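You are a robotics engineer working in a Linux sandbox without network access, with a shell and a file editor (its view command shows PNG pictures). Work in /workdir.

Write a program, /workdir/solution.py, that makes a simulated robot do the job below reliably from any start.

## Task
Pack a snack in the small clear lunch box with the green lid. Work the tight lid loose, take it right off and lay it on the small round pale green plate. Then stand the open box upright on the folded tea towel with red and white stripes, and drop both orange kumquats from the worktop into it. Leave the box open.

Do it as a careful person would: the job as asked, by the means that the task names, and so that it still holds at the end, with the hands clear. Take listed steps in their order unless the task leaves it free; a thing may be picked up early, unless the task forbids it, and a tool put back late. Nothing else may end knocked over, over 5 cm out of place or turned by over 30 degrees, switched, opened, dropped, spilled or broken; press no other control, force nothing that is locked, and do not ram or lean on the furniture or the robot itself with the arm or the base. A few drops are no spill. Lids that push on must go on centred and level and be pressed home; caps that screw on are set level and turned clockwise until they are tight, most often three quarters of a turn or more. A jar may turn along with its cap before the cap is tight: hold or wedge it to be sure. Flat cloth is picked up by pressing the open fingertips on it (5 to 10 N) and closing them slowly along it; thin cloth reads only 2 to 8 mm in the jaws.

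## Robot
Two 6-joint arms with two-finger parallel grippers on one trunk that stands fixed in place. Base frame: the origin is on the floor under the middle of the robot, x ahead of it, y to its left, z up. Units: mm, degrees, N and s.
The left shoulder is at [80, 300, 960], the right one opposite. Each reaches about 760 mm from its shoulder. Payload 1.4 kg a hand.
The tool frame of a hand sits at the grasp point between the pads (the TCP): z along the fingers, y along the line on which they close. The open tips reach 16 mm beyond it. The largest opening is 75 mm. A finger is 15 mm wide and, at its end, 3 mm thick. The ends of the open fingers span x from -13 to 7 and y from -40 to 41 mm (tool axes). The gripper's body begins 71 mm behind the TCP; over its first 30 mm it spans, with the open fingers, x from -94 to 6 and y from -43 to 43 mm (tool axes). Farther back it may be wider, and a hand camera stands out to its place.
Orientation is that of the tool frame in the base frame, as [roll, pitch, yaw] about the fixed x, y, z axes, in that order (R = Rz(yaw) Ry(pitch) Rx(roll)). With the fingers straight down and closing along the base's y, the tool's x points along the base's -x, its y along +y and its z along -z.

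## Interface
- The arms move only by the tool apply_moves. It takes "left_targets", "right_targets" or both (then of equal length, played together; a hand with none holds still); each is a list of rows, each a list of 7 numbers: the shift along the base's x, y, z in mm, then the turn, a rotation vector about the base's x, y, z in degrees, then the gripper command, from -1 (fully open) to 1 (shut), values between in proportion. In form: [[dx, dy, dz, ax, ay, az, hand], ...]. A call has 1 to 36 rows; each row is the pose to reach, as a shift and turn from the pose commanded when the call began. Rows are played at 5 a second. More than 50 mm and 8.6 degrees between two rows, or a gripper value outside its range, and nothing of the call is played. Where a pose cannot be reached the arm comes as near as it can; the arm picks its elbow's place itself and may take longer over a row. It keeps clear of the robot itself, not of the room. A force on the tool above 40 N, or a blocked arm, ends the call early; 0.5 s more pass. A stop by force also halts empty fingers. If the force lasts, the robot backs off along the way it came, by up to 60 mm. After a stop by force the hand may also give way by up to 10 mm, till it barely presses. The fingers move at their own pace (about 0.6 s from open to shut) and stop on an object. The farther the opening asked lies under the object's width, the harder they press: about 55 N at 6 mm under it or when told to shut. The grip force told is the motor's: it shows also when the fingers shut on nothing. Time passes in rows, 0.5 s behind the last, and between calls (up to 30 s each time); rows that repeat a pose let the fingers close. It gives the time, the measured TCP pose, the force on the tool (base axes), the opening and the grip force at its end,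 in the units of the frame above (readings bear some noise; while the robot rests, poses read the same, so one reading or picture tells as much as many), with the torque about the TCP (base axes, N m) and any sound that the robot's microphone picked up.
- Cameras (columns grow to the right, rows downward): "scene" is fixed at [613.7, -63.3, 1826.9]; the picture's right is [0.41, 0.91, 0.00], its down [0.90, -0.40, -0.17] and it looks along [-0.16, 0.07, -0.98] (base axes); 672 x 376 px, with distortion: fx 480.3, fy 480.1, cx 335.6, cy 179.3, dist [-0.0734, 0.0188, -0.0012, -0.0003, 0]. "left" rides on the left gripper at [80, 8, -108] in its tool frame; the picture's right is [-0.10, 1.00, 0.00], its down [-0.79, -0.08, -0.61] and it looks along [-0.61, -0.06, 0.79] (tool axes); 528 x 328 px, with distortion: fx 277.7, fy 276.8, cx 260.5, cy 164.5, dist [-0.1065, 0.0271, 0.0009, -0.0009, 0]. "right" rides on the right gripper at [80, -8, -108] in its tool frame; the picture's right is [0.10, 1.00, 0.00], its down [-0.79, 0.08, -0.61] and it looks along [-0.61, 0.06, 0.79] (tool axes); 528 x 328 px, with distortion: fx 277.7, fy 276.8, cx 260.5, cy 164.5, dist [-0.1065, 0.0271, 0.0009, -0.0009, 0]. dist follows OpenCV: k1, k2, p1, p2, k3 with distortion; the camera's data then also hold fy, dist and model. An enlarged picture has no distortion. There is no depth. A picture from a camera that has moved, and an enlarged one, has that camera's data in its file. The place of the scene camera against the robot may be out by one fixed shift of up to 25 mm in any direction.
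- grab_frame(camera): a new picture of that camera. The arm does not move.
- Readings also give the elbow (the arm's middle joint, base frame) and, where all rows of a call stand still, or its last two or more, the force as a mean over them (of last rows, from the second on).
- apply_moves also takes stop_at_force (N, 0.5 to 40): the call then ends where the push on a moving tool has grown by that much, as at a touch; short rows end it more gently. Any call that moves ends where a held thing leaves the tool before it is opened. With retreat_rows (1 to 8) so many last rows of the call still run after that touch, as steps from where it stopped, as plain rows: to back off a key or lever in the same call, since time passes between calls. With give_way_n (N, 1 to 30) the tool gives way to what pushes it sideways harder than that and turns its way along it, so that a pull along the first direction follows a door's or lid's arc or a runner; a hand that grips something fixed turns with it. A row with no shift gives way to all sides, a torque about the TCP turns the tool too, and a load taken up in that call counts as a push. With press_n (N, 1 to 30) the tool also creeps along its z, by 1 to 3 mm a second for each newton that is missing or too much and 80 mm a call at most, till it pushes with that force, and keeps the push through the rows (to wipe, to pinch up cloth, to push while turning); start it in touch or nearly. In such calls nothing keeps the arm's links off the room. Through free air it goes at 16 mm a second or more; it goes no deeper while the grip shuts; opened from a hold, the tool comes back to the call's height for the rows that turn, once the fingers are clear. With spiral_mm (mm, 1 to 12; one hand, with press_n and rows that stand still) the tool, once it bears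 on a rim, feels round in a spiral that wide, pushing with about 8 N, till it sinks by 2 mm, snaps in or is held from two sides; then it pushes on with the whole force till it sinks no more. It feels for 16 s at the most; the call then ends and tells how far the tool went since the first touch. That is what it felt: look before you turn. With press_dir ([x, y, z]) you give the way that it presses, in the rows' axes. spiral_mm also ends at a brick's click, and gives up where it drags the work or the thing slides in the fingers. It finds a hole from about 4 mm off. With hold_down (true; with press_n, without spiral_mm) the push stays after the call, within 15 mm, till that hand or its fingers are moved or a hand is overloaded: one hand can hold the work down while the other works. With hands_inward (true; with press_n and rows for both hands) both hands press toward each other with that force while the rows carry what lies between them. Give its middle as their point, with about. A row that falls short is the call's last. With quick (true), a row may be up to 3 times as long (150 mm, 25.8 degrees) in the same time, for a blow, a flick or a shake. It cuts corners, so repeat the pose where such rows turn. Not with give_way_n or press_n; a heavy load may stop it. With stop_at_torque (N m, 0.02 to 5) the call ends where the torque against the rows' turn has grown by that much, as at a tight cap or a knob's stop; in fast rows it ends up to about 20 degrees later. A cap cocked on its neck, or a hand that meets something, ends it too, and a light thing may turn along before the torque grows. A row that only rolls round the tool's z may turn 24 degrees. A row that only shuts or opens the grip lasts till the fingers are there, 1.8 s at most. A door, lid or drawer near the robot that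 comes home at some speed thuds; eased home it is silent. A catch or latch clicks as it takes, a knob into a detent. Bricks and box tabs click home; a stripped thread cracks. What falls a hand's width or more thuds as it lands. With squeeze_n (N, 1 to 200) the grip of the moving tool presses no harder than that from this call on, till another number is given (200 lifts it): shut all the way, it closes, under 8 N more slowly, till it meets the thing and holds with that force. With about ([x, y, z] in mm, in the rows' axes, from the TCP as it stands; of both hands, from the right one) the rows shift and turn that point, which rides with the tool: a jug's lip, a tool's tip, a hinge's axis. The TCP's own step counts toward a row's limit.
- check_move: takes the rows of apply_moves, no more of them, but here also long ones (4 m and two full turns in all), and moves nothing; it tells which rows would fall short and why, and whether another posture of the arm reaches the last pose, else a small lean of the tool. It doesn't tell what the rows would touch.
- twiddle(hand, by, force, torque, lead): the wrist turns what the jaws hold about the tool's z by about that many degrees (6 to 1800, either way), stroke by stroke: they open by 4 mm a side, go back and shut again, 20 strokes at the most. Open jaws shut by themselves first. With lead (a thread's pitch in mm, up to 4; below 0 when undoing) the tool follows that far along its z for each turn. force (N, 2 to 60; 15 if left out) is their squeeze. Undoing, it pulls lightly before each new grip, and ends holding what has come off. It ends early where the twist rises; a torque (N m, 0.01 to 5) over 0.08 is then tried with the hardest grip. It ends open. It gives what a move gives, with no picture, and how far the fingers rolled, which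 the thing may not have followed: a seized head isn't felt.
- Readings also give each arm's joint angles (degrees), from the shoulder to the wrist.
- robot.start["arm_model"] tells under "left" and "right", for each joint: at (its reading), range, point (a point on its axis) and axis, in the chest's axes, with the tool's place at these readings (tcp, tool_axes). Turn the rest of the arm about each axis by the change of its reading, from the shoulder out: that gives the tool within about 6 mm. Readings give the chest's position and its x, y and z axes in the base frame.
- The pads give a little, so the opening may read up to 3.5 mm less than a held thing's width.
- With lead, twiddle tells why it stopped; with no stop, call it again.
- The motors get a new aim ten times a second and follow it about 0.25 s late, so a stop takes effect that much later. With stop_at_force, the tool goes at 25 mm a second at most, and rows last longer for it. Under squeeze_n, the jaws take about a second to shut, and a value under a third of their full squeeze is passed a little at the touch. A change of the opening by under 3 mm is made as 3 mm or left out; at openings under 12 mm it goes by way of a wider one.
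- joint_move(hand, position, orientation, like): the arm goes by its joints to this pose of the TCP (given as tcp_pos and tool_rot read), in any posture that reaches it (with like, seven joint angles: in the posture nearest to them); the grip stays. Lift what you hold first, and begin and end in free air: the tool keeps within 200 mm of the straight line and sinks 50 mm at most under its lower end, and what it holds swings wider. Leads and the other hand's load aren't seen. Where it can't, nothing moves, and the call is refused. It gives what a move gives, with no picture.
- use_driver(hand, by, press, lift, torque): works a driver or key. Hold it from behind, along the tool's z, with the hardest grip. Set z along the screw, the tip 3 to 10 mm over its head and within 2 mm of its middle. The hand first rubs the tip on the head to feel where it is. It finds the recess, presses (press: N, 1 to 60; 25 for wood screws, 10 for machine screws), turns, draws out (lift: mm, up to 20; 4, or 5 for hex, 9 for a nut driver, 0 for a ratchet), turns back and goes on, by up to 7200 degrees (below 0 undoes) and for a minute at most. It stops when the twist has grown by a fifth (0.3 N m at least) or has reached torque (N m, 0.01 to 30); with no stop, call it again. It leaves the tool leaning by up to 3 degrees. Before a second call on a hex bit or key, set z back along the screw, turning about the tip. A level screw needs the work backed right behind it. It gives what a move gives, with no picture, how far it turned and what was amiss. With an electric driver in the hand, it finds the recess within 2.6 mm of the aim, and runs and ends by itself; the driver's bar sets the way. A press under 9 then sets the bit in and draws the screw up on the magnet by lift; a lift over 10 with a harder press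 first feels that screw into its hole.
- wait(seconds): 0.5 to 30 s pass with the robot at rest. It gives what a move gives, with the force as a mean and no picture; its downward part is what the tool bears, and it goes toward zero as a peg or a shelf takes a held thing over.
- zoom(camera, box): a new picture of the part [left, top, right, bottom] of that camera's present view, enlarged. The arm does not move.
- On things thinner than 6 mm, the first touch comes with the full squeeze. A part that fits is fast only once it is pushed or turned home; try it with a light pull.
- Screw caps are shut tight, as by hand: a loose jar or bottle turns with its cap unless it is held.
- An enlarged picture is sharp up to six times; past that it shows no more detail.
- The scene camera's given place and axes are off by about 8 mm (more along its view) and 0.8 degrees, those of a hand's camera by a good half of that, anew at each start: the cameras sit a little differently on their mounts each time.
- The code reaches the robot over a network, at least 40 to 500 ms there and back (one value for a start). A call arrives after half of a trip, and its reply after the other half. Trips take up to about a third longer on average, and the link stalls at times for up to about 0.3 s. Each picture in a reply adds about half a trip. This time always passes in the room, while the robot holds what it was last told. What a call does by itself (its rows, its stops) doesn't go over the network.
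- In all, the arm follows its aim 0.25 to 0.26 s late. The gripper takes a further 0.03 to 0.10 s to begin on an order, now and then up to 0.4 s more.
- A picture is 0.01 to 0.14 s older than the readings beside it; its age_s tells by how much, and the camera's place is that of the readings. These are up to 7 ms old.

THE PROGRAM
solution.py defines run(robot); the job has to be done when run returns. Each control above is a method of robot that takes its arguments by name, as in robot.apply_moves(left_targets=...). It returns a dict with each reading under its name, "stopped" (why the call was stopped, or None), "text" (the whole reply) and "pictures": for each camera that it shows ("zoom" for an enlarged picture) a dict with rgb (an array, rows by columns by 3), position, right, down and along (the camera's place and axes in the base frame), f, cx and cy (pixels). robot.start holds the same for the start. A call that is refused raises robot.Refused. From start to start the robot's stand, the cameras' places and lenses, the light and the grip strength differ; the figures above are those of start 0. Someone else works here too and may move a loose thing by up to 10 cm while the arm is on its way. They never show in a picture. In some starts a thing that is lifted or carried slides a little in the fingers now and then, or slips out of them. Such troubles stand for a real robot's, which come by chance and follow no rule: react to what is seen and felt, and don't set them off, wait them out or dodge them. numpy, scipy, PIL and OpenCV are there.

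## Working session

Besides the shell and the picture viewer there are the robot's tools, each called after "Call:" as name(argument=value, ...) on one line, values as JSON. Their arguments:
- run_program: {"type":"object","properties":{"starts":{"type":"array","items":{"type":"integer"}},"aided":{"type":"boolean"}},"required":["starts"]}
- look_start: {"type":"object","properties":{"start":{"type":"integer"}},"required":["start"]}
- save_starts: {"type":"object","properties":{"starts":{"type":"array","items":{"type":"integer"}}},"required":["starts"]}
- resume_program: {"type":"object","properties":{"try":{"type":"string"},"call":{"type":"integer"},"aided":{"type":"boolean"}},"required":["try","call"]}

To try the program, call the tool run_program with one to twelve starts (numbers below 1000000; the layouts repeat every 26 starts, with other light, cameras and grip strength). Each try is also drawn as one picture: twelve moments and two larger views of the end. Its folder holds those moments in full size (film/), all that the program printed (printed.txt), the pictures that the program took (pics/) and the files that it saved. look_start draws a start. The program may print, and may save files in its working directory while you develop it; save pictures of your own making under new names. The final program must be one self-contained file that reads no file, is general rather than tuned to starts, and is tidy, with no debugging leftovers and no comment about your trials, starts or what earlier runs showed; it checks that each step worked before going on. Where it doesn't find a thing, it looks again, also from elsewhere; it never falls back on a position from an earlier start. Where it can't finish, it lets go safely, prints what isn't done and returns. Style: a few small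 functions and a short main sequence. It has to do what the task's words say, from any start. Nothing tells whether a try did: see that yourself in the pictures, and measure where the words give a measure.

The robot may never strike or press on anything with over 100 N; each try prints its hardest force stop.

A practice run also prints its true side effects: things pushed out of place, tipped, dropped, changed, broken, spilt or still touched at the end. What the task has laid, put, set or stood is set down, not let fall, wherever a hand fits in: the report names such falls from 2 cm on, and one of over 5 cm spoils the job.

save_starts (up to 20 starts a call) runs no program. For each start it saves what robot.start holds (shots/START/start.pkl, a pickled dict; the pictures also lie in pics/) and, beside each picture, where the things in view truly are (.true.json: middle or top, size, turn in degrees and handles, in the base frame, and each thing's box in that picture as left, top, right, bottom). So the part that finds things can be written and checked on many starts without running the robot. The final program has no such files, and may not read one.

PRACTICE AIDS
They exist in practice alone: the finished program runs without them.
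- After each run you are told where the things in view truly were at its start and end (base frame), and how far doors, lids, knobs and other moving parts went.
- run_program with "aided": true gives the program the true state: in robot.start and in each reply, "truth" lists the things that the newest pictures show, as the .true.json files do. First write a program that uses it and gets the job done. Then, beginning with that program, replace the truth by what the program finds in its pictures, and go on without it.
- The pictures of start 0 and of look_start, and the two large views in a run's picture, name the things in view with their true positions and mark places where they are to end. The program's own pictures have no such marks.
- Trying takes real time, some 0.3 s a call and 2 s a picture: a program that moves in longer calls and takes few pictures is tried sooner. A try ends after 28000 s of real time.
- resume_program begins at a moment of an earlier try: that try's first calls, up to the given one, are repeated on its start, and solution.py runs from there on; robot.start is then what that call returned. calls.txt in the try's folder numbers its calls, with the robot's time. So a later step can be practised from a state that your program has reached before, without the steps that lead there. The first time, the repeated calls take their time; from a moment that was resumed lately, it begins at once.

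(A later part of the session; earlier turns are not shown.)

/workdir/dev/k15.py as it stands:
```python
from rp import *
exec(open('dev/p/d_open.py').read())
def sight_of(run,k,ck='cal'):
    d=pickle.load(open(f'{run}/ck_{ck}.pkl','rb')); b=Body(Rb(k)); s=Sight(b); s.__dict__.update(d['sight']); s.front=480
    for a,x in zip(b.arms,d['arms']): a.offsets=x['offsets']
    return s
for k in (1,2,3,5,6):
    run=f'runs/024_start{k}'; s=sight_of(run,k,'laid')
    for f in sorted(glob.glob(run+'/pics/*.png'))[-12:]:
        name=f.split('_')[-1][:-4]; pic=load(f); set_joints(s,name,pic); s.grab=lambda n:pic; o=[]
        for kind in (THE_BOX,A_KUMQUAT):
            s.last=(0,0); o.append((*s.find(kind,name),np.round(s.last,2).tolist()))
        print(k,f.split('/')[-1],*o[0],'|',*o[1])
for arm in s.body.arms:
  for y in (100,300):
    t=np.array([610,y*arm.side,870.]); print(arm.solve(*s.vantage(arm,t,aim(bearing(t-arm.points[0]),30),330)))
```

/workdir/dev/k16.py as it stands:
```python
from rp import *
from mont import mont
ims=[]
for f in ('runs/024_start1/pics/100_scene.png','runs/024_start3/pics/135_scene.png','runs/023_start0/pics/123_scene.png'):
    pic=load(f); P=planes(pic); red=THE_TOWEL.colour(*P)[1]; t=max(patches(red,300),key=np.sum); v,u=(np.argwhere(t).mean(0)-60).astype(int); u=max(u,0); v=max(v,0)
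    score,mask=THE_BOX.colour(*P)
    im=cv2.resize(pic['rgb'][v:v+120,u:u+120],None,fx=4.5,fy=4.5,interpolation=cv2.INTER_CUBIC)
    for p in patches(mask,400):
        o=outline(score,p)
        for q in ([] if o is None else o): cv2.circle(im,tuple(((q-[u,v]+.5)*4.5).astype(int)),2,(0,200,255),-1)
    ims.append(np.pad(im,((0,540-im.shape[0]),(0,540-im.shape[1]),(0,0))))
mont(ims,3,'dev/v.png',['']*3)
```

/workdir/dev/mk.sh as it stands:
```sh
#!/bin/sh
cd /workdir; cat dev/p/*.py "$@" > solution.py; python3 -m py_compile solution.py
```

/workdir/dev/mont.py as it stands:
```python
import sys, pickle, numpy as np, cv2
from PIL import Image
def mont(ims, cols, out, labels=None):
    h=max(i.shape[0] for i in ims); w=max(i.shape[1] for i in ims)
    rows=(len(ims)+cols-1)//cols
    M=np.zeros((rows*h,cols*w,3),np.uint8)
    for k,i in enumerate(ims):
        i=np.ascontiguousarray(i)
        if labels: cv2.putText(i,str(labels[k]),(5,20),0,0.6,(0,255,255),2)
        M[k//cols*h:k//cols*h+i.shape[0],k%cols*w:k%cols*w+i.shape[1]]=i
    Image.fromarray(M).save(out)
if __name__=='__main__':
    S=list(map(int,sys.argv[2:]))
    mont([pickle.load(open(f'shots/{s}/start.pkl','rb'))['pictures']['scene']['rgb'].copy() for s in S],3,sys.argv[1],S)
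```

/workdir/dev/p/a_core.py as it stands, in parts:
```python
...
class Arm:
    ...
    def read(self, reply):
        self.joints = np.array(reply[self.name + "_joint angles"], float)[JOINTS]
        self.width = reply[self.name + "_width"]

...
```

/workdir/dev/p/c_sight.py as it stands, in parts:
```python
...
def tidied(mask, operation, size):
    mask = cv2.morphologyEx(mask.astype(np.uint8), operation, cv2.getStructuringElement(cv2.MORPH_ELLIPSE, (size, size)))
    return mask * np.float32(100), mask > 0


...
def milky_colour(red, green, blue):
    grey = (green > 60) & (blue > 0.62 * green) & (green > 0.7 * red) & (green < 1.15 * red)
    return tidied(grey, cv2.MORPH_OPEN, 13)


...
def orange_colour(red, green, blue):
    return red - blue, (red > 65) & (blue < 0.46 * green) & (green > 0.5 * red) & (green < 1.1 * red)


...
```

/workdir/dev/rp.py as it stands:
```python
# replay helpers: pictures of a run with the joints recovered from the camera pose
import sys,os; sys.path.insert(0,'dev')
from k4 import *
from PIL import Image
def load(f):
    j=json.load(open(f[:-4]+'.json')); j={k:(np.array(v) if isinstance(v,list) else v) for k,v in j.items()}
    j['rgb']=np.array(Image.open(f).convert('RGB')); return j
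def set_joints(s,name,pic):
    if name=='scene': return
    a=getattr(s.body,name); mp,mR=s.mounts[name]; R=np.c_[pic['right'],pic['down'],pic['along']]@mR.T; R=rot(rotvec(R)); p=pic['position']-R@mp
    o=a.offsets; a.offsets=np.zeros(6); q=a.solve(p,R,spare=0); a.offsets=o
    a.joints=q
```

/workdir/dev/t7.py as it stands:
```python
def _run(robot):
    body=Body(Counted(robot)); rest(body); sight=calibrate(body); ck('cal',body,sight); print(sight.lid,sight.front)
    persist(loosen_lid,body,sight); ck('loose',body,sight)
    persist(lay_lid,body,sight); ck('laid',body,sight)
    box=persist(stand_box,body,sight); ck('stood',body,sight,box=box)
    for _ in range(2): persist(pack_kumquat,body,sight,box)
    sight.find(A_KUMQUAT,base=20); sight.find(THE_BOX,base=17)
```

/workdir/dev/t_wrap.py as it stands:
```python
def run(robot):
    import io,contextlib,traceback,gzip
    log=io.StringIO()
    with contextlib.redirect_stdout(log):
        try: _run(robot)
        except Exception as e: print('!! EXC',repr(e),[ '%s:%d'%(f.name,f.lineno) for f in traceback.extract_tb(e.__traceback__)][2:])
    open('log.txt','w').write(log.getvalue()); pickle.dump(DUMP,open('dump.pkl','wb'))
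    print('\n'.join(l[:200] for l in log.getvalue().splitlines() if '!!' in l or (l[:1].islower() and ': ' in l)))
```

```bash
cd /workdir; python3 - <<'E'
import re
s=open('dev/p/c_sight.py').read()
s=s.replace("""    grey = (green > 60) & (blue > 0.62 * green) & (green > 0.7 * red) & (green < 1.15 * red)
    return tidied(grey, cv2.MORPH_OPEN, 13)""","""    grey = (green > 60) & (blue > 0.62 * green) & (green > 0.56 * red) & (green < 1.15 * red)
    return tidied(grey, cv2.MORPH_OPEN, 13)""")
open('dev/p/c_sight.py','w').write(s)
E
python3 dev/k16.py; python3 dev/k15.py 2>&1 | grep scene | tail -40
```

```text
1 107_scene.png [663.9 179.3 931.1   3.2] [0.77, 1.04] | [0, 0]
2 069_scene.png [0.41, 0.29] | [520.5  98.6 893.1  26.9] [521.   19.3 893.1 -62.1] [1.0, 0.89]
2 071_scene.png [0.3, 0.24] | [520.6  98.9 893.1   7.1] [521.3  19.2 893.1 -86.1] [1.0, 0.85]
2 084_scene.png [0.16, 0.28] | [520.7  98.8 893.1   6.3] [1.0, 0.98]
2 088_scene.png [0.38, 0.71] | [520.5  98.8 893.1   6.1] [1.0, 0.98]
2 089_scene.png [0.32, 0.27] | [520.6  98.8 893.1  10.1] [1.0, 0.98]
2 099_scene.png [ 636.4 -103.2  933.1  -17.5] [1.0, 1.03] | [520.6  98.7 893.1   9.1] [522.9  18.7 893.1  82.4] [1.0, 0.89]
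2 100_scene.png [ 636.3 -103.2  933.1  -17.7] [1.0, 1.02] | [520.6  98.7 893.1   4.8] [522.9  18.7 893.1 -20.1] [1.0, 0.89]
3 086_scene.png [ 637.  -117.1  933.6   -3.3] [1.0, 1.03] | [538.5 -18.4 893.6 -71.9] [536.5  61.7 893.6 -12.2] [1.0, 1.01]
3 087_scene.png [ 637.  -117.1  933.6   -3.3] [1.0, 1.03] | [538.5 -18.4 893.6  83.6] [536.5  61.7 893.6  -7. ] [1.0, 1.01]
3 088_scene.png [ 637.  -117.1  933.6   -3.3] [1.0, 1.03] | [538.5 -18.5 893.6 -67.4] [536.7  61.8 893.6 -13.9] [1.0, 1.01]
3 090_scene.png [ 639.3 -117.4  933.6   -6.5] [0.73, 1.0] | [537.   62.  893.6  -3.5] [1.0, 0.98]
3 096_scene.png [ 631.  -126.9  933.6   -6.5] [0.56, 0.91] | [538.4 -18.9 893.6  84.8] [537.   62.  893.6  -0.3] [1.0, 0.98]
3 105_scene.png [663.7  84.6 933.6   0.3] [0.83, 1.08] | [538.5 -18.5 893.6  85.7] [536.6  61.8 893.6  -3. ] [1.0, 1.0]
3 106_scene.png [663.7  84.6 933.6   0.4] [0.83, 1.08] | [538.5 -18.5 893.6  89.1] [536.6  61.7 893.6 -16.1] [1.0, 1.0]
3 120_scene.png [663.7  84.6 933.6   0.3] [0.83, 1.08] | [538.4 -18.5 893.6  85.1] [683.8  56.5 893.6   8. ] [0.75, 0.6]
3 135_scene.png [661.6  85.2 933.6   0.1] [0.61, 1.07] | [0.18, 0.84]
3 136_scene.png [661.6  85.1 933.6   0.1] [0.61, 1.07] | [0.18, 0.84]
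5 046_scene.png [0.26, 0.34] | [0, 0]
5 050_scene.png [0.35, 0.53] | [524.4  91.9 892.9 -83. ] [522.6  12.1 892.9 -80.9] [1.0, 0.78]
5 051_scene.png [0.38, 0.77] | [524.4  92.  892.9 -82.6] [522.7  12.  892.9 -82.1] [1.0, 0.78]
5 053_scene.png [0.49, 0.69] | [524.4  91.9 892.9 -80.3] [522.9  12.  892.9 -89.3] [1.0, 0.78]
5 064_scene.png [0.25, 0.71] | [524.3  91.9 892.9 -83.1] [522.9  12.  892.9 -77.6] [1.0, 0.76]
5 069_scene.png [0.28, 0.73] | [524.4  92.  892.9 -80.3] [522.8  12.3 892.9 -84.7] [1.0, 0.75]
5 070_scene.png [0.29, 0.74] | [524.4  91.9 892.9 -80.6] [523.   12.2 892.9 -88.8] [1.0, 0.75]
5 080_scene.png [625.  -93.7 932.9  -1.1] [0.95, 0.98] | [524.4  91.9 892.9 -78.3] [522.8  12.  892.9 -20.6] [1.0, 0.78]
5 081_scene.png [625.  -93.7 932.9  -1.1] [0.95, 0.98] | [524.4  91.9 892.9 -85.8] [522.8  11.9 892.9 -23.6] [1.0, 0.78]
5 082_scene.png [625.  -93.5 932.9  -1.5] [0.95, 0.99] | [524.3  91.9 892.9 -81.3] [522.9  11.9 892.9 -57.9] [1.0, 0.78]
5 089_scene.png [0.29, 0.27] | [524.2  92.4 892.9  54.5] [0.81, 0.71]
6 071_scene.png [0.3, 0.77] | [0.45, 0.38]
6 075_scene.png [0.32, 0.52] | [534.3 -19.9 893.6  69.4] [533.4  60.7 893.6 -85.9] [1.0, 1.03]
6 076_scene.png [0.32, 0.53] | [534.2 -20.  893.6 -15.8] [533.4  60.6 893.6 -81.7] [1.0, 1.04]
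6 078_scene.png [0.33, 0.93] | [534.3 -19.8 893.6 -90. ] [533.5  60.5 893.6 -78.5] [1.0, 1.01]
6 091_scene.png [0.35, 0.94] | [534.7 -19.7 893.6 -15.4] [533.4  60.5 893.6 -81. ] [1.0, 1.03]
6 095_scene.png [0.33, 0.93] | [534.7 -19.7 893.6  -8.6] [533.5  60.5 893.6 -81.2] [1.0, 1.02]
6 096_scene.png [0.35, 0.94] | [534.8 -19.8 893.6 -14.2] [533.5  60.5 893.6 -79.6] [1.0, 1.02]
6 105_scene.png [ 599.2 -107.6  933.6  -16.5] [1.0, 1.02] | [534.1 -19.8 893.6  72.2] [533.5  60.5 893.6 -78.6] [1.0, 1.03]
6 106_scene.png [ 599.2 -107.7  933.6  -16.4] [1.0, 1.02] | [534.3 -19.9 893.6  69.4] [533.4  60.5 893.6 -76.4] [1.0, 1.03]
6 107_scene.png [ 599.2 -107.6  933.6  -16.5] [1.0, 1.02] | [534.3 -19.9 893.6  68.8] [533.4  60.5 893.6 -81. ] [1.0, 1.03]
6 111_scene.png [0.49, 0.46] | [0, 0]
```

View /workdir/dev/v.png

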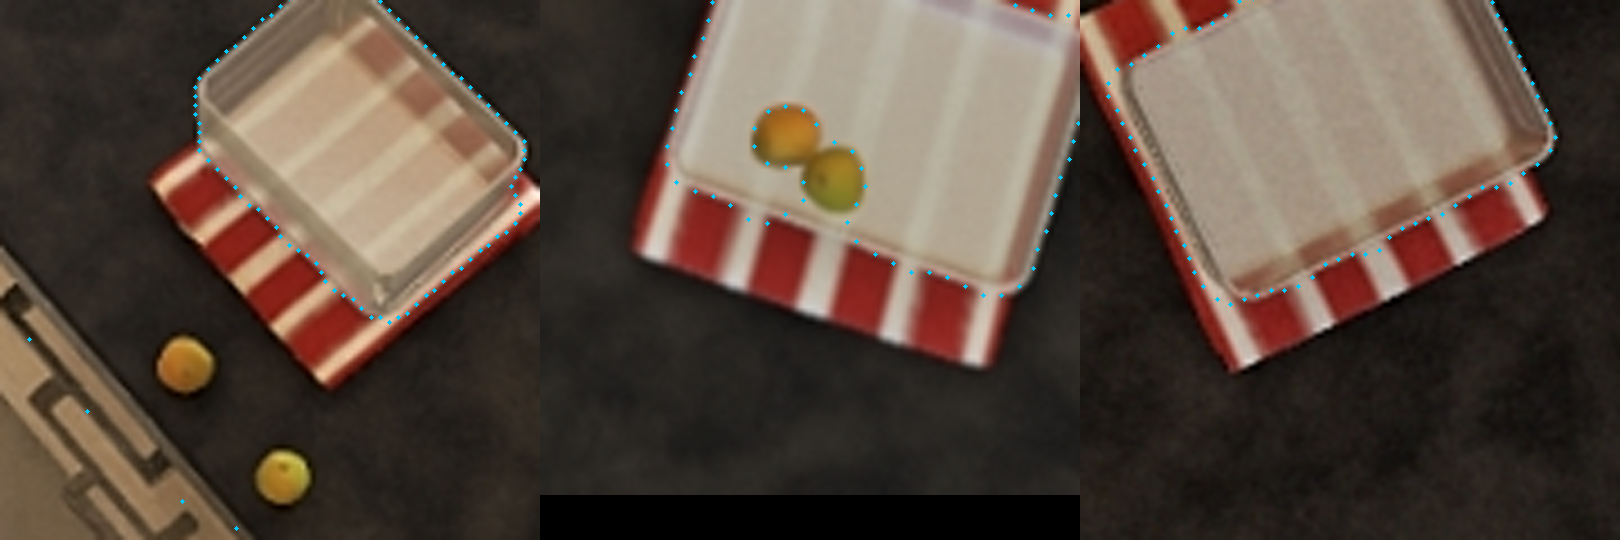

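```bash
cd /workdir; python3 - <<'E'
s=open('dev/p/c_sight.py').read()
s=s.replace("""    return tidied(grey, cv2.MORPH_OPEN, 13)""","""    fruit = tidied(orange_colour(red, green, blue)[1], cv2.MORPH_DILATE, 5)[1]
    return tidied(grey | fruit, cv2.MORPH_OPEN, 13)""")
open('dev/p/c_sight.py','w').write(s)
E
python3 dev/k15.py 2>&1 | grep scene | grep -E "^(1|3)"; dev/mk.sh dev/t_dbg.py dev/t7.py dev/t_wrap.py
```

```text
1 066_scene.png [0.42, 0.89] | [519.4 149.4 891.1 -50.5] [519.5  70.1 891.1 -38. ] [0.9, 0.74]
1 076_scene.png [611.1 -37.9 931.1   2.5] [1.0, 1.03] | [519.6 149.5 891.1 -50.7] [519.5  70.2 891.1 -33.3] [0.9, 0.76]
1 077_scene.png [611.1 -37.9 931.1   2.5] [1.0, 1.03] | [519.4 149.3 891.1 -64.7] [519.6  69.8 891.1 -47.3] [0.9, 0.75]
1 078_scene.png [611.1 -37.9 931.1   2.5] [1.0, 1.03] | [519.4 149.3 891.1 -84.4] [519.5  70.  891.1 -43.5] [0.9, 0.75]
1 085_scene.png [611.  -39.2 931.1   2.9] [0.75, 0.89] | [0, 0]
1 092_scene.png [0.39, 0.92] | [0, 0]
1 100_scene.png [664.1 179.4 931.1   3.5] [0.8, 1.04] | [519.4 149.3 891.1 -72.7] [519.3  70.2 891.1 -46. ] [0.87, 0.73]
1 101_scene.png [664.1 179.8 931.1   3.5] [0.8, 1.04] | [519.3 149.4 891.1   8.2] [519.4  69.8 891.1 -49.6] [0.9, 0.73]
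1 104_scene.png [663.8 178.9 931.1   2.9] [0.73, 1.04] | [519.4  69.9 891.1 -54.2] [0.84, 0.7]
1 107_scene.png [663.9 179.3 931.1   3.2] [0.77, 1.04] | [0, 0]
3 086_scene.png [ 637.  -117.1  933.6   -3.3] [1.0, 1.03] | [538.5 -18.4 893.6 -71.9] [536.5  61.7 893.6 -12.2] [1.0, 1.01]
3 087_scene.png [ 637.  -117.1  933.6   -3.3] [1.0, 1.03] | [538.5 -18.4 893.6  83.6] [536.5  61.7 893.6  -7. ] [1.0, 1.01]
3 088_scene.png [ 637.  -117.1  933.6   -3.3] [1.0, 1.03] | [538.5 -18.5 893.6 -67.4] [536.7  61.8 893.6 -13.9] [1.0, 1.01]
3 090_scene.png [ 639.3 -117.4  933.6   -6.5] [0.73, 1.0] | [537.   62.  893.6  -3.5] [1.0, 0.98]
3 096_scene.png [ 631.  -126.9  933.6   -6.5] [0.56, 0.91] | [538.4 -18.9 893.6  84.8] [537.   62.  893.6  -0.3] [1.0, 0.98]
3 105_scene.png [663.7  84.6 933.6   0.3] [0.83, 1.08] | [538.5 -18.5 893.6  85.7] [536.6  61.8 893.6  -3. ] [1.0, 1.0]
3 106_scene.png [663.7  84.6 933.6   0.4] [0.83, 1.08] | [538.5 -18.5 893.6  89.1] [536.6  61.7 893.6 -16.1] [1.0, 1.0]
3 120_scene.png [663.7  84.6 933.6   0.3] [0.83, 1.08] | [538.4 -18.5 893.6  85.1] [683.8  56.5 893.6   8. ] [0.75, 0.6]
3 135_scene.png [663.8  84.6 933.6   0.3] [0.82, 1.08] | [0.18, 0.84]
3 136_scene.png [663.8  84.7 933.6   0.3] [0.82, 1.08] | [0.18, 0.84]
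```

Call:
run_program(starts=[4,6,7,8,9,10], aided=true)

```text
start 4: the program ran to its end; ended at 167 s after 106 calls; force stops 0; side effects: none; picture: runs/025_start4/film.png
truly, at the start (base frame, mm): food box middle [620.0, -30.0, 903.0], turned -90.0 degrees; folded tea towel middle [660.0, 170.0, 878.0], turned -90.0 degrees; kumquat middle [530.0, 70.0, 883.0], turned -90.0 degrees; kumquat middle [529.0, 150.0, 883.0], turned -90.0 degrees; small plate middle [600.0, -230.0, 880.0], turned -90.0 degrees; food box lid middle [620.0, -30.0, 938.0], turned -90.0 degrees; peninsula top drawer middle [737.0, 218.0, 708.0], slid to 0.0 (shut 0.0, open 450.0); rice bowl middle [822.0, -250.0, 897.0], turned -90.0 degrees; peninsula cupboard door middle [539.0, -366.0, 479.0], turned to 0.0 degrees (shut 0.0, open 88.0); tumbler middle [835.0, 280.0, 925.0], turned -90.0 degrees
truly, at the end (base frame, mm): food box middle [617.0, -23.0, 903.0], turned -82.0 degrees; folded tea towel middle [660.0, 171.0, 878.0], turned -91.0 degrees; kumquat middle [528.0, 72.0, 883.0], turned -87.0 degrees; kumquat middle [529.0, 150.0, 883.0], turned -90.0 degrees; small plate middle [600.0, -230.0, 880.0], turned -90.0 degrees; food box lid middle [672.0, 76.0, 925.0], turned -13.0 degrees
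truly, parts that move: peninsula top drawer slides from 0 (shut) to 450 (open) mm: 0 at the start, 0 to 0 on the way, 0 at the end; peninsula cupboard door turns from 0 (shut) to 88 (open) degrees: 0 at the start, 0 to 0 on the way, 0 at the end; peninsula middle drawer slides from 0 (shut) to 450 (open) mm: 0 at the start, 0 to 0 on the way, 0 at the end
   !! 39 ['heard: pop'] None 67.1 loosen_lid:613<persist:764
lay_lid: the lid was not found
lay_lid: the lid was not found
lay_lid: the lid was not found
lay_lid: the lid was not found
!! EXC Failed('the lid was not found') ['persist:764', 'lay_lid:664', 'take_lid:634', 'search:542']

start 6: the program ran to its end; ended at 243 s after 128 calls; force stops 0; side effects: none; picture: runs/025_start6/film.png
truly, at the start (base frame, mm): food box middle [620.0, -130.0, 903.0], turned -90.0 degrees; folded tea towel middle [660.0, 70.0, 878.0], turned -90.0 degrees; kumquat middle [530.0, -30.0, 883.0], turned -90.0 degrees; kumquat middle [529.0, 50.0, 883.0], turned -90.0 degrees; small plate middle [600.0, -330.0, 880.0], turned -90.0 degrees; food box lid middle [620.0, -130.0, 938.0], turned -90.0 degrees; peninsula top drawer middle [737.0, 118.0, 708.0], slid to 0.0 (shut 0.0, open 450.0); rice bowl middle [822.0, -350.0, 897.0], turned -90.0 degrees; tumbler middle [845.0, 300.0, 925.0], turned -90.0 degrees
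truly, at the end (base frame, mm): food box middle [661.0, 72.0, 920.0], turned -91.0 degrees; folded tea towel middle [663.0, 68.0, 878.0], turned -91.0 degrees; kumquat middle [678.0, 127.0, 903.0], turned 87.0 degrees; kumquat middle [693.0, 73.0, 904.0], turned -78.0 degrees; food box lid middle [595.0, -330.0, 892.0], turned -89.0 degrees; small plate middle [600.0, -330.0, 880.0], turned -89.0 degrees
truly, parts that move: peninsula top drawer slides from 0 (shut) to 450 (open) mm: 0 at the start, 0 to 0 on the way, 0 at the end; peninsula middle drawer slides from 0 (shut) to 450 (open) mm: 0 at the start, 0 to 0 on the way, 0 at the end; peninsula cupboard door turns from 0 (shut) to 88 (open) degrees: 0 at the start, 0 to 0 on the way, 0 at the end
   !! 51 ['heard: pop'] None 97.5 loosen_lid:613<persist:764

start 7: the program ran to its end; ended at 161 s after 113 calls; force stops 0; side effects: none; picture: runs/025_start7/film.png
truly, at the start (base frame, mm): food box middle [620.0, -30.0, 903.0], turned -90.0 degrees; folded tea towel middle [660.0, 170.0, 878.0], turned -90.0 degrees; kumquat middle [530.0, 70.0, 883.0], turned -90.0 degrees; kumquat middle [529.0, 150.0, 883.0], turned -90.0 degrees; small plate middle [600.0, -230.0, 880.0], turned -90.0 degrees; food box lid middle [620.0, -30.0, 938.0], turned -90.0 degrees; peninsula top drawer middle [737.0, 218.0, 708.0], slid to 0.0 (shut 0.0, open 450.0); rice bowl middle [822.0, -250.0, 897.0], turned -90.0 degrees; peninsula cupboard door middle [539.0, -366.0, 479.0], turned to 0.0 degrees (shut 0.0, open 88.0); tumbler middle [835.0, 280.0, 925.0], turned -90.0 degrees
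truly, at the end (base frame, mm): food box middle [615.0, -31.0, 903.0], turned -89.0 degrees; folded tea towel middle [660.0, 173.0, 878.0], turned -91.0 degrees; kumquat middle [528.0, 63.0, 882.0], turned -98.0 degrees; kumquat middle [529.0, 150.0, 883.0], turned -90.0 degrees; small plate middle [602.0, -232.0, 880.0], turned -89.0 degrees; food box lid middle [688.0, 58.0, 916.0], turned -5.0 degrees
truly, parts that move: peninsula top drawer slides from 0 (shut) to 450 (open) mm: 0 at the start, 0 to 0 on the way, 0 at the end; peninsula cupboard door turns from 0 (shut) to 88 (open) degrees: 0 at the start, 0 to 0 on the way, 0 at the end
   !! 46 ['heard: pop'] None 70.2 loosen_lid:613<persist:764
lay_lid: the lid was not found
lay_lid: the lid was not found
lay_lid: the lid was not found
lay_lid: the right hand cannot reach [739. 192. 997.]
!! EXC Failed('the right hand cannot reach [739. 192. 997.]') ['persist:764', 'lay_lid:664', 'take_lid:635', 'home_in:556', '<lambda>:635', 'move:230', 'reach:155']

start 8: the program ran to its end; ended at 162 s after 115 calls; force stops 0; side effects: none; picture: runs/025_start8/film.png
truly, at the start (base frame, mm): food box middle [620.0, -80.0, 903.0], turned -90.0 degrees; folded tea towel middle [660.0, 120.0, 878.0], turned -90.0 degrees; kumquat middle [530.0, 20.0, 883.0], turned -90.0 degrees; kumquat middle [529.0, 100.0, 883.0], turned -90.0 degrees; small plate middle [600.0, -280.0, 880.0], turned -90.0 degrees; food box lid middle [620.0, -80.0, 938.0], turned -90.0 degrees; peninsula top drawer middle [737.0, 168.0, 708.0], slid to 0.0 (shut 0.0, open 450.0); rice bowl middle [822.0, -300.0, 897.0], turned -90.0 degrees; tumbler middle [835.0, 230.0, 925.0], turned -90.0 degrees; peninsula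 cupboard door middle [539.0, -416.0, 479.0], turned to 0.0 degrees (shut 0.0, open 88.0); tumbler middle [845.0, 350.0, 925.0], turned -90.0 degrees
truly, at the end (base frame, mm): food box middle [619.0, -80.0, 903.0], turned -79.0 degrees; folded tea towel middle [660.0, 122.0, 878.0], turned -91.0 degrees; kumquat middle [526.0, 13.0, 882.0], turned -110.0 degrees; kumquat middle [529.0, 100.0, 883.0], turned -90.0 degrees; small plate middle [603.0, -284.0, 880.0], turned -88.0 degrees; food box lid middle [639.0, 15.0, 917.0], turned -1.0 degrees
truly, parts that move: peninsula top drawer slides from 0 (shut) to 450 (open) mm: 0 at the start, 0 to 0 on the way, 0 at the end; peninsula cupboard door turns from 0 (shut) to 88 (open) degrees: 0 at the start, 0 to 0 on the way, 0 at the end; peninsula middle drawer slides from 0 (shut) to 450 (open) mm: 0 at the start, 0 to 0 on the way, 0 at the end
   !! 48 ['heard: pop'] None 74.2 loosen_lid:613<persist:764
lay_lid: the lid was not found
lay_lid: the lid was not found
lay_lid: the lid was not found
lay_lid: the lid was not found
!! EXC Failed('the lid was not found') ['persist:764', 'lay_lid:664', 'take_lid:634', 'search:542']

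start 9: the program ran to its end; ended at 186 s after 122 calls; force stops 0; side effects: none; picture: runs/025_start9/film.png
truly, at the start (base frame, mm): food box middle [620.0, -130.0, 903.0], turned -90.0 degrees; folded tea towel middle [660.0, 70.0, 878.0], turned -90.0 degrees; kumquat middle [530.0, -30.0, 883.0], turned -90.0 degrees; kumquat middle [529.0, 50.0, 883.0], turned -90.0 degrees; small plate middle [600.0, -330.0, 880.0], turned -90.0 degrees; food box lid middle [620.0, -130.0, 938.0], turned -90.0 degrees; peninsula top drawer middle [737.0, 118.0, 708.0], slid to 0.0 (shut 0.0, open 450.0); rice bowl middle [822.0, -350.0, 897.0], turned -90.0 degrees; tumbler middle [845.0, 300.0, 925.0], turned -90.0 degrees
truly, at the end (base frame, mm): food box middle [652.0, 73.0, 920.0], turned -90.0 degrees; folded tea towel middle [661.0, 70.0, 878.0], turned -90.0 degrees; kumquat middle [626.0, 79.0, 901.0], turned -79.0 degrees; kumquat middle [685.0, 75.0, 903.0], turned -86.0 degrees; food box lid middle [603.0, -336.0, 892.0], turned -91.0 degrees; small plate middle [601.0, -330.0, 880.0], turned -90.0 degrees
truly, parts that move: peninsula top drawer slides from 0 (shut) to 450 (open) mm: 0 at the start, 0 to 0 on the way, 0 at the end; peninsula middle drawer slides from 0 (shut) to 450 (open) mm: 0 at the start, 0 to 0 on the way, 0 at the end; peninsula cupboard door turns from 0 (shut) to 88 (open) degrees: 0 at the start, 0 to 0 on the way, 0 at the end
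   !! 49 ['heard: pop'] None 75.3 loosen_lid:613<persist:764

start 10: the program ran to its end; ended at 183 s after 120 calls; force stops 0; side effects: none; picture: runs/025_start10/film.png
truly, at the start (base frame, mm): food box middle [620.0, -30.0, 903.0], turned -90.0 degrees; folded tea towel middle [660.0, 170.0, 878.0], turned -90.0 degrees; kumquat middle [530.0, 70.0, 883.0], turned -90.0 degrees; kumquat middle [529.0, 150.0, 883.0], turned -90.0 degrees; small plate middle [600.0, -230.0, 880.0], turned -90.0 degrees; food box lid middle [620.0, -30.0, 938.0], turned -90.0 degrees; peninsula top drawer middle [737.0, 218.0, 708.0], slid to 0.0 (shut 0.0, open 450.0); rice bowl middle [822.0, -250.0, 897.0], turned -90.0 degrees; peninsula cupboard door middle [539.0, -366.0, 479.0], turned to 0.0 degrees (shut 0.0, open 88.0); tumbler middle [835.0, 280.0, 925.0], turned -90.0 degrees
truly, at the end (base frame, mm): food box middle [669.0, 173.0, 920.0], turned -90.0 degrees; folded tea towel middle [665.0, 168.0, 878.0], turned -91.0 degrees; kumquat middle [704.0, 163.0, 903.0], turned -137.0 degrees; kumquat middle [687.0, 185.0, 904.0], turned -78.0 degrees; food box lid middle [604.0, -232.0, 892.0], turned -92.0 degrees; small plate middle [601.0, -230.0, 880.0], turned -90.0 degrees
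truly, parts that move: peninsula top drawer slides from 0 (shut) to 450 (open) mm: 0 at the start, 0 to 0 on the way, 0 at the end; peninsula cupboard door turns from 0 (shut) to 88 (open) degrees: 0 at the start, 0 to 0 on the way, 0 at the end; peninsula middle drawer slides from 0 (shut) to 450 (open) mm: 0 at the start, 0 to 0 on the way, 0 at the end
   !! 46 ['heard: pop'] None 70.3 loosen_lid:613<persist:764
```

```bash
cd /workdir; for k in 4 7 8; do echo == $k; sed -n '/CK cal/,/CK loose/p' runs/025_start$k/log.txt | cut -c1-190; done
```

```text
== 4
CK cal call 22
[615.7 -26.3 934.9  -0.3] 497.70569543553086
23   see lid scene [615.7 -26.3 934.9  -0.2] [1.0, 1.01]
24 48s stand_off:586<home_in:556 l [571.7  81.  974.9] w0.0 F[0 0 2] | r [ 571.4 -134.2  968.3] w0.0 F[0 0 3]
25   see lid scene [615.7 -26.3 934.9  -0.2] [1.0, 1.01]
26   refine left True [615.1 -26.  935.1  -0.6]
27   refine right True [615.4 -25.9 935.6  -0.5]
28 50s stand_off:586<loosen_lid:608 l [593.3  60.9 919.4] w0.0 F[-5  2  1] | r [ 593.2 -112.3  920. ] w0.0 F[-3 -1  2]
29   see lid scene [616.  -27.6 935.6  -0.2] [1.0, 1.01]
      T food box [621, -28, 903] y0 t0
      T food box lid [621, -28, 938] y0 t0
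30 52s squeeze:597<loosen_lid:611 l [590.7  45.5 918.5] w0.0 F[-4  5  0] | r [591.5 -98.3 919.3] w0.0 F[-3 -3  1]
      T food box [617, -24, 925] y6 t19
      T food box lid [616, -12, 958] y6 t19
31 54s squeeze:597<loosen_lid:612 l [571.4  33.3 884.7] w0.0 F[-2 12  0] | r [592.1 -79.8 963.5] w0.0 F[  2 -11   2]
      T food box [602, -18, 946] y14 t45
      T kum0 [522, 60, 882] y6 t55
      T food box lid [597, 6, 971] y14 t45
32 56s loosen_lid:613<persist:764 r [ 581.7  -57.2 1016.4] w21.6 F[ 3 -6  7]
      T food box [619, -26, 903] y4 t0
      T kum0 [528, 65, 882] y4 t28
      T food box lid [619, -26, 938] y4 t0
33 59s stand_off:586<loosen_lid:614 l [600.5  62.9 914.4] w0.0 F[ 1 -1 -2] | r [ 595.5 -117.3  913.4] w0.0 F[0 1 2]
34   see lid scene [614.5 -23.9 935.6   4.2] [1.0, 1.01]
35 60s stand_off:586<loosen_lid:608 l [585.5  59.3 921.5] w0.0 F[ 5  0 -1] | r [ 598.2 -111.2  918.8] w0.0 F[-4  0  2]
36   see lid scene [614.5 -23.8 935.6   4.1] [1.0, 1.01]
37 62s squeeze:597<loosen_lid:611 l [581.8  45.5 917.2] w0.0 F[-4  4  1] | r [594.4 -97.3 916.8] w0.0 F[-3 -3  1]
      T food box [598, -17, 952] y24 t49
      T kum0 [517, 49, 883] y88 t114
      T food box lid [593, 9, 975] y24 t49
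38 65s squeeze:597<loosen_lid:612 l [544.1   4.3 888.7] w0.0 F[-4 11  1] | r [ 584.8  -49.5 1016.6] w0.0 F[ 9 -8  7]
   !! 39 ['heard: pop'] None 67.1 loosen_lid:613<persist:764
      T food box [591, -18, 954] y31 t55
      T kum0 [512, 44, 883] y98 t142
      T food box lid [663, 49, 919] y76 t60
39 67s loosen_lid:613<persist:764 r [ 580.   -46.2 1035.1] w21.1 F[ 2 -9 11]
      T food box [617, -23, 903] y8 t0
      T kum0 [528, 72, 883] y3 t0
      T food box lid [672, 76, 925] y77 t93
40 70s stand_off:586<loosen_lid:614 l [586.8  64.  911.2] w0.0 F[ 4 -1 -2] | r [ 599.  -116.2  908.5] w0.0 F[0 0 2]
41   see lid scene [0, 0]
42 72s stand_off:586<loosen_lid:617 l [563.6  78.2 977.7] w0.0 F[ 3 -1 -1] | r [ 579.  -130.2  971.3] w0.0 F[ 4  1 -2]
CK loose call 42
== 7
CK cal call 22
[609.5 -21.2 939.3   0.9] 487.45293465158056
23   see lid scene [609.4 -21.2 939.3   0.8] [1.0, 1.01]
24 45s stand_off:586<home_in:556 l [565.2  84.  978.3] w0.0 F[-1  1  0] | r [ 565.7 -126.7  978.8] w0.0 F[0 0 2]
25   see lid scene [609.4 -21.2 939.3   0.8] [1.0, 1.01]
26   refine left True [608.8 -21.1 940.    0.8]
27   refine right True [609.3 -21.  939.4   0.9]
28 47s stand_off:586<loosen_lid:608 l [588.   63.9 930.8] w0.0 F[-4  2  3] | r [ 589.  -107.5  924.4] w0.0 F[-4 -1  3]
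29 48s stand_off:586<loosen_lid:608 l [584.1  64.1 921.9] w0.0 F[1 0 2] | r [ 589.7 -107.4  923.2] w0.0 F[1 0 3]
30 49s stand_off:586<loosen_lid:608 l [583.4  64.1 919.9] w0.0 F[-3  2  1] | r [ 587.3 -106.2  921.1] w0.0 F[1 0 0]
31 50s stand_off:586<loosen_lid:608 l [586.9  63.6 926.2] w0.0 F[-2  0 -2] | r [ 587.3 -108.3  919.3] w0.0 F[1 0 0]
32 51s stand_off:586<loosen_lid:608 l [586.7  64.7 925. ] w0.0 F[ 2 -1  0] | r [ 588.1 -108.1  921.7] w0.0 F[-2 -1 -1]
33   see lid scene [609.8 -22.6 939.4   0.8] [1.0, 1.01]
34 53s squeeze:597<loosen_lid:611 l [582.1  50.3 920.8] w0.0 F[-4  3  1] | r [583.2 -92.4 922.4] w0.0 F[-3 -3  1]
      T food box [622, -21, 922] y2 t17
      T food box lid [621, -11, 956] y2 t17
35 55s squeeze:597<loosen_lid:612 l [565.   45.3 886.7] w0.0 F[ 2 12  1] | r [583.8 -71.1 962.3] w0.0 F[  1 -11   2]
      T food box [613, -21, 938] y10 t34
      T kum0 [523, 60, 882] y4 t52
      T food box lid [610, -2, 967] y10 t34
36 57s loosen_lid:613<persist:764 r [ 583.5  -63.1 1006.3] w21.4 F[ 3 -9  7]
      T food box [615, -27, 903] y3 t0
      T kum0 [527, 65, 882] y-2 t25
      T food box lid [615, -27, 938] y3 t0
37 60s stand_off:586<loosen_lid:614 l [588.6  69.9 911.7] w0.0 F[ 0  0 -3] | r [ 587.4 -109.   912.9] w0.0 F[0 1 2]
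38   see lid scene [604.8 -19.7 939.4   4. ] [1.0, 1.01]
39 61s stand_off:586<loosen_lid:608 l [577.   64.2 925.5] w0.0 F[ 3  0 -2] | r [ 586.6 -109.4  918. ] w0.0 F[-2  0 -3]
40 62s stand_off:586<loosen_lid:608 l [577.3  65.5 924.4] w0.0 F[2 0 0] | r [ 588.9 -104.9  924.4] w0.0 F[-1  0 -3]
41 63s stand_off:586<loosen_lid:608 l [575.4  62.1 926. ] w0.0 F[ 3 -1 -2] | r [ 589.  -107.3  923.8] w0.0 F[ 3  0 -2]
42 64s stand_off:586<loosen_lid:608 l [577.3  65.8 924.4] w0.0 F[0 1 1] | r [ 588.9 -107.4  922.3] w0.0 F[ 3  1 -3]
43   see lid scene [604.8 -19.6 939.4   3.9] [1.0, 1.01]
44 65s squeeze:597<loosen_lid:611 l [573.6  51.1 917.8] w0.0 F[-6  2  2] | r [583.1 -92.2 922.1] w0.0 F[ 0 -1  2]
      T food box [592, -28, 957] y13 t56
      T kum0 [514, 47, 883] y93 t118
      T food box lid [594, 1, 977] y13 t56
45 68s squeeze:597<loosen_lid:612 l [531.9   5.9 891. ] w0.0 F[-1  9  2] | r [ 563.4  -40.8 1029.9] w0.0 F[-1 -8  9]
   !! 46 ['heard: pop'] None 70.2 loosen_lid:613<persist:764
      T food box [590, -29, 955] y16 t58
      T kum0 [511, 44, 883] y105 t133
      T food box lid [632, 33, 942] y59 t49
46 70s loosen_lid:613<persist:764 r [ 562.3  -39.9 1040.1] w21.4 F[ 3 -9 10]
      T food box [615, -31, 903] y1 t0
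      T folded tea towel [660, 173, 878] y-1 t0
      T kum0 [528, 64, 882] y-7 t27
      T small plate [602, -232, 880] y1 t0
      T food box lid [688, 58, 916] y85 t54
47 73s stand_off:586<loosen_lid:614 l [577.8  68.6 917. ] w0.0 F[ 4 -2 -2] | r [ 589.6 -111.1  914.2] w0.0 F[3 2 2]
48   see lid scene [0.28, 0.35]
49 75s stand_off:586<loosen_lid:617 l [555.4  83.3 980.5] w0.0 F[ 3 -2  0] | r [ 567.3 -124.5  978.9] w0.0 F[4 1 0]
CK loose call 49
== 8
CK cal call 22
[610.9 -80.6 937.2   0.5] 488.8871198555901
23   see lid scene [610.9 -80.7 937.2   0.4] [1.0, 1.01]
24 45s stand_off:586<home_in:556 l [564.5  26.3 971.5] w0.0 F[0 0 2] | r [ 565.3 -183.5  974.5] w0.0 F[0 0 2]
25   see lid scene [610.9 -80.6 937.2   0.4] [1.0, 1.01]
26   refine left True [610.1 -80.5 937.4   0.5]
27   refine right True [610.8 -80.2 936.9   0.6]
28 46s stand_off:586<loosen_lid:608 l [588.1   7.9 919.9] w0.0 F[-2  1  2] | r [ 589.2 -168.1  920.6] w0.0 F[-4 -1  3]
29 47s stand_off:586<loosen_lid:608 l [587.6   4.2 920.9] w0.0 F[-3  2  1] | r [ 589.7 -166.2  921.4] w0.0 F[-3 -2  2]
30   see lid scene [610.9 -82.2 936.9   0.3] [1.0, 1.01]
31 49s squeeze:597<loosen_lid:611 l [583.7  -9.4 916.8] w0.0 F[-3  3  1] | r [ 585.5 -149.9  919.2] w0.0 F[-2  0  3]
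      T food box [621, -74, 918] y1 t12
      T kum0 [530, 19, 883] y-1 t5
      T food box lid [621, -67, 952] y1 t12
32 51s squeeze:597<loosen_lid:612 l [568.7 -16.2 885. ] w0.0 F[ 5 10  0] | r [ 586.2 -134.8  948.4] w0.0 F[ -3 -12   2]
      T food box [618, -71, 930] y5 t25
      T kum0 [526, 15, 882] y-1 t26
      T food box lid [617, -57, 962] y5 t25
33 53s loosen_lid:613<persist:764 r [ 588.5 -126.9  985.8] w21.3 F[ 2 -9  6]
      T food box [618, -79, 903] y4 t0
      T kum0 [528, 14, 882] y-5 t28
      T food box lid [618, -79, 938] y4 t0
      T small plate [603, -284, 880] y2 t0
34 55s stand_off:586<loosen_lid:614 l [590.3   5.9 912.6] w0.0 F[ 4 -1  0] | r [ 591.5 -168.9  912.1] w0.0 F[0 1 2]
35   see lid scene [608.7 -81.4 936.9   4.1] [1.0, 1.01]
36 56s stand_off:586<loosen_lid:608 l [579.9   4.7 922.4] w0.0 F[ 4 -1 -2] | r [ 592.8 -169.8  916. ] w0.0 F[-2  1 -2]
37 57s stand_off:586<loosen_lid:608 l [579.9   1.  920.6] w0.0 F[-4  2  2] | r [ 591.5 -168.9  917.7] w0.0 F[ 3  0 -2]
38   see lid scene [608.6 -81.4 936.9   4. ] [1.0, 1.01]
39 59s squeeze:597<loosen_lid:611 l [576.9 -11.6 918.2] w0.0 F[-4  4  1] | r [ 586.4 -152.   919.5] w0.0 F[ 4 -1 -2]
      T food box [612, -69, 939] y4 t35
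      T kum0 [525, 9, 882] y3 t55
      T food box lid [611, -49, 968] y4 t35
40 61s squeeze:597<loosen_lid:612 l [555.3 -29.  884.9] w0.0 F[ 0 13  1] | r [ 577.2 -113.4  991.8] w0.0 F[ -1 -10   7]
      T food box [601, -71, 950] y18 t48
      T kum0 [516, -2, 882] y85 t108
      T food box lid [597, -45, 973] y18 t48
41 64s loosen_lid:613<persist:764 r [ 576.  -105.5 1024.2] w20.7 F[ 3 -7 10]
      T food box [613, -79, 903] y8 t0
      T kum0 [524, 8, 882] y-7 t54
      T food box lid [613, -79, 938] y8 t0
42 66s stand_off:586<loosen_lid:614 l [584.1   5.1 915.3] w0.0 F[ 4 -3 -1] | r [ 592.6 -173.3  910.8] w0.0 F[-2  1  2]
43   see lid scene [603.8 -81.3 936.9   8. ] [1.0, 1.01]
44 67s stand_off:586<loosen_lid:608 l [569.9   1.8 922.5] w0.0 F[ 4 -2 -1] | r [ 592.5 -168.5  920.3] w0.0 F[ 0  1 -3]
45   see lid scene [603.9 -81.3 936.9   8. ] [1.0, 1.01]
      T food box [615, -81, 903] y7 t0
      T food box lid [615, -81, 938] y7 t0
46 69s squeeze:597<loosen_lid:611 l [567.2 -14.7 917.5] w0.0 F[-4  4  2] | r [ 587.5 -153.9  919.9] w0.0 F[ 4 -2 -1]
      T food box [601, -68, 947] y16 t44
      T kum0 [516, -3, 882] y105 t113
      T food box lid [597, -44, 972] y16 t44
47 72s squeeze:597<loosen_lid:612 l [537.  -43.9 887.1] w0.0 F[-4 15  4] | r [ 575.3 -104.6 1006. ] w0.0 F[ 4 -9 12]
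   !! 48 ['heard: pop'] None 74.2 loosen_lid:613<persist:764
      T food box [588, -67, 951] y33 t52
      T kum0 [506, -14, 881] y117 t172
      T food box lid [620, 14, 919] y84 t60
48 74s loosen_lid:613<persist:764 r [ 573.3 -100.9 1026.6] w21.0 F[  4 -10  16]
      T food box [619, -79, 903] y11 t0
      T kum0 [526, 13, 882] y-20 t29
      T food box lid [639, 37, 925] y88 t85
49 77s stand_off:586<loosen_lid:614 l [569.9   2.4 913. ] w0.0 F[ 4 -2 -2] | r [ 596.5 -176.1  908.2] w0.0 F[0 0 1]
50   see lid scene [0, 0]
      T food box lid [639, 15, 917] y89 t57
51 79s stand_off:586<loosen_lid:617 l [545.   20.2 978.5] w0.0 F[ 4 -2 -1] | r [ 575.4 -188.2  980.3] w0.0 F[2 1 0]
CK loose call 51
```

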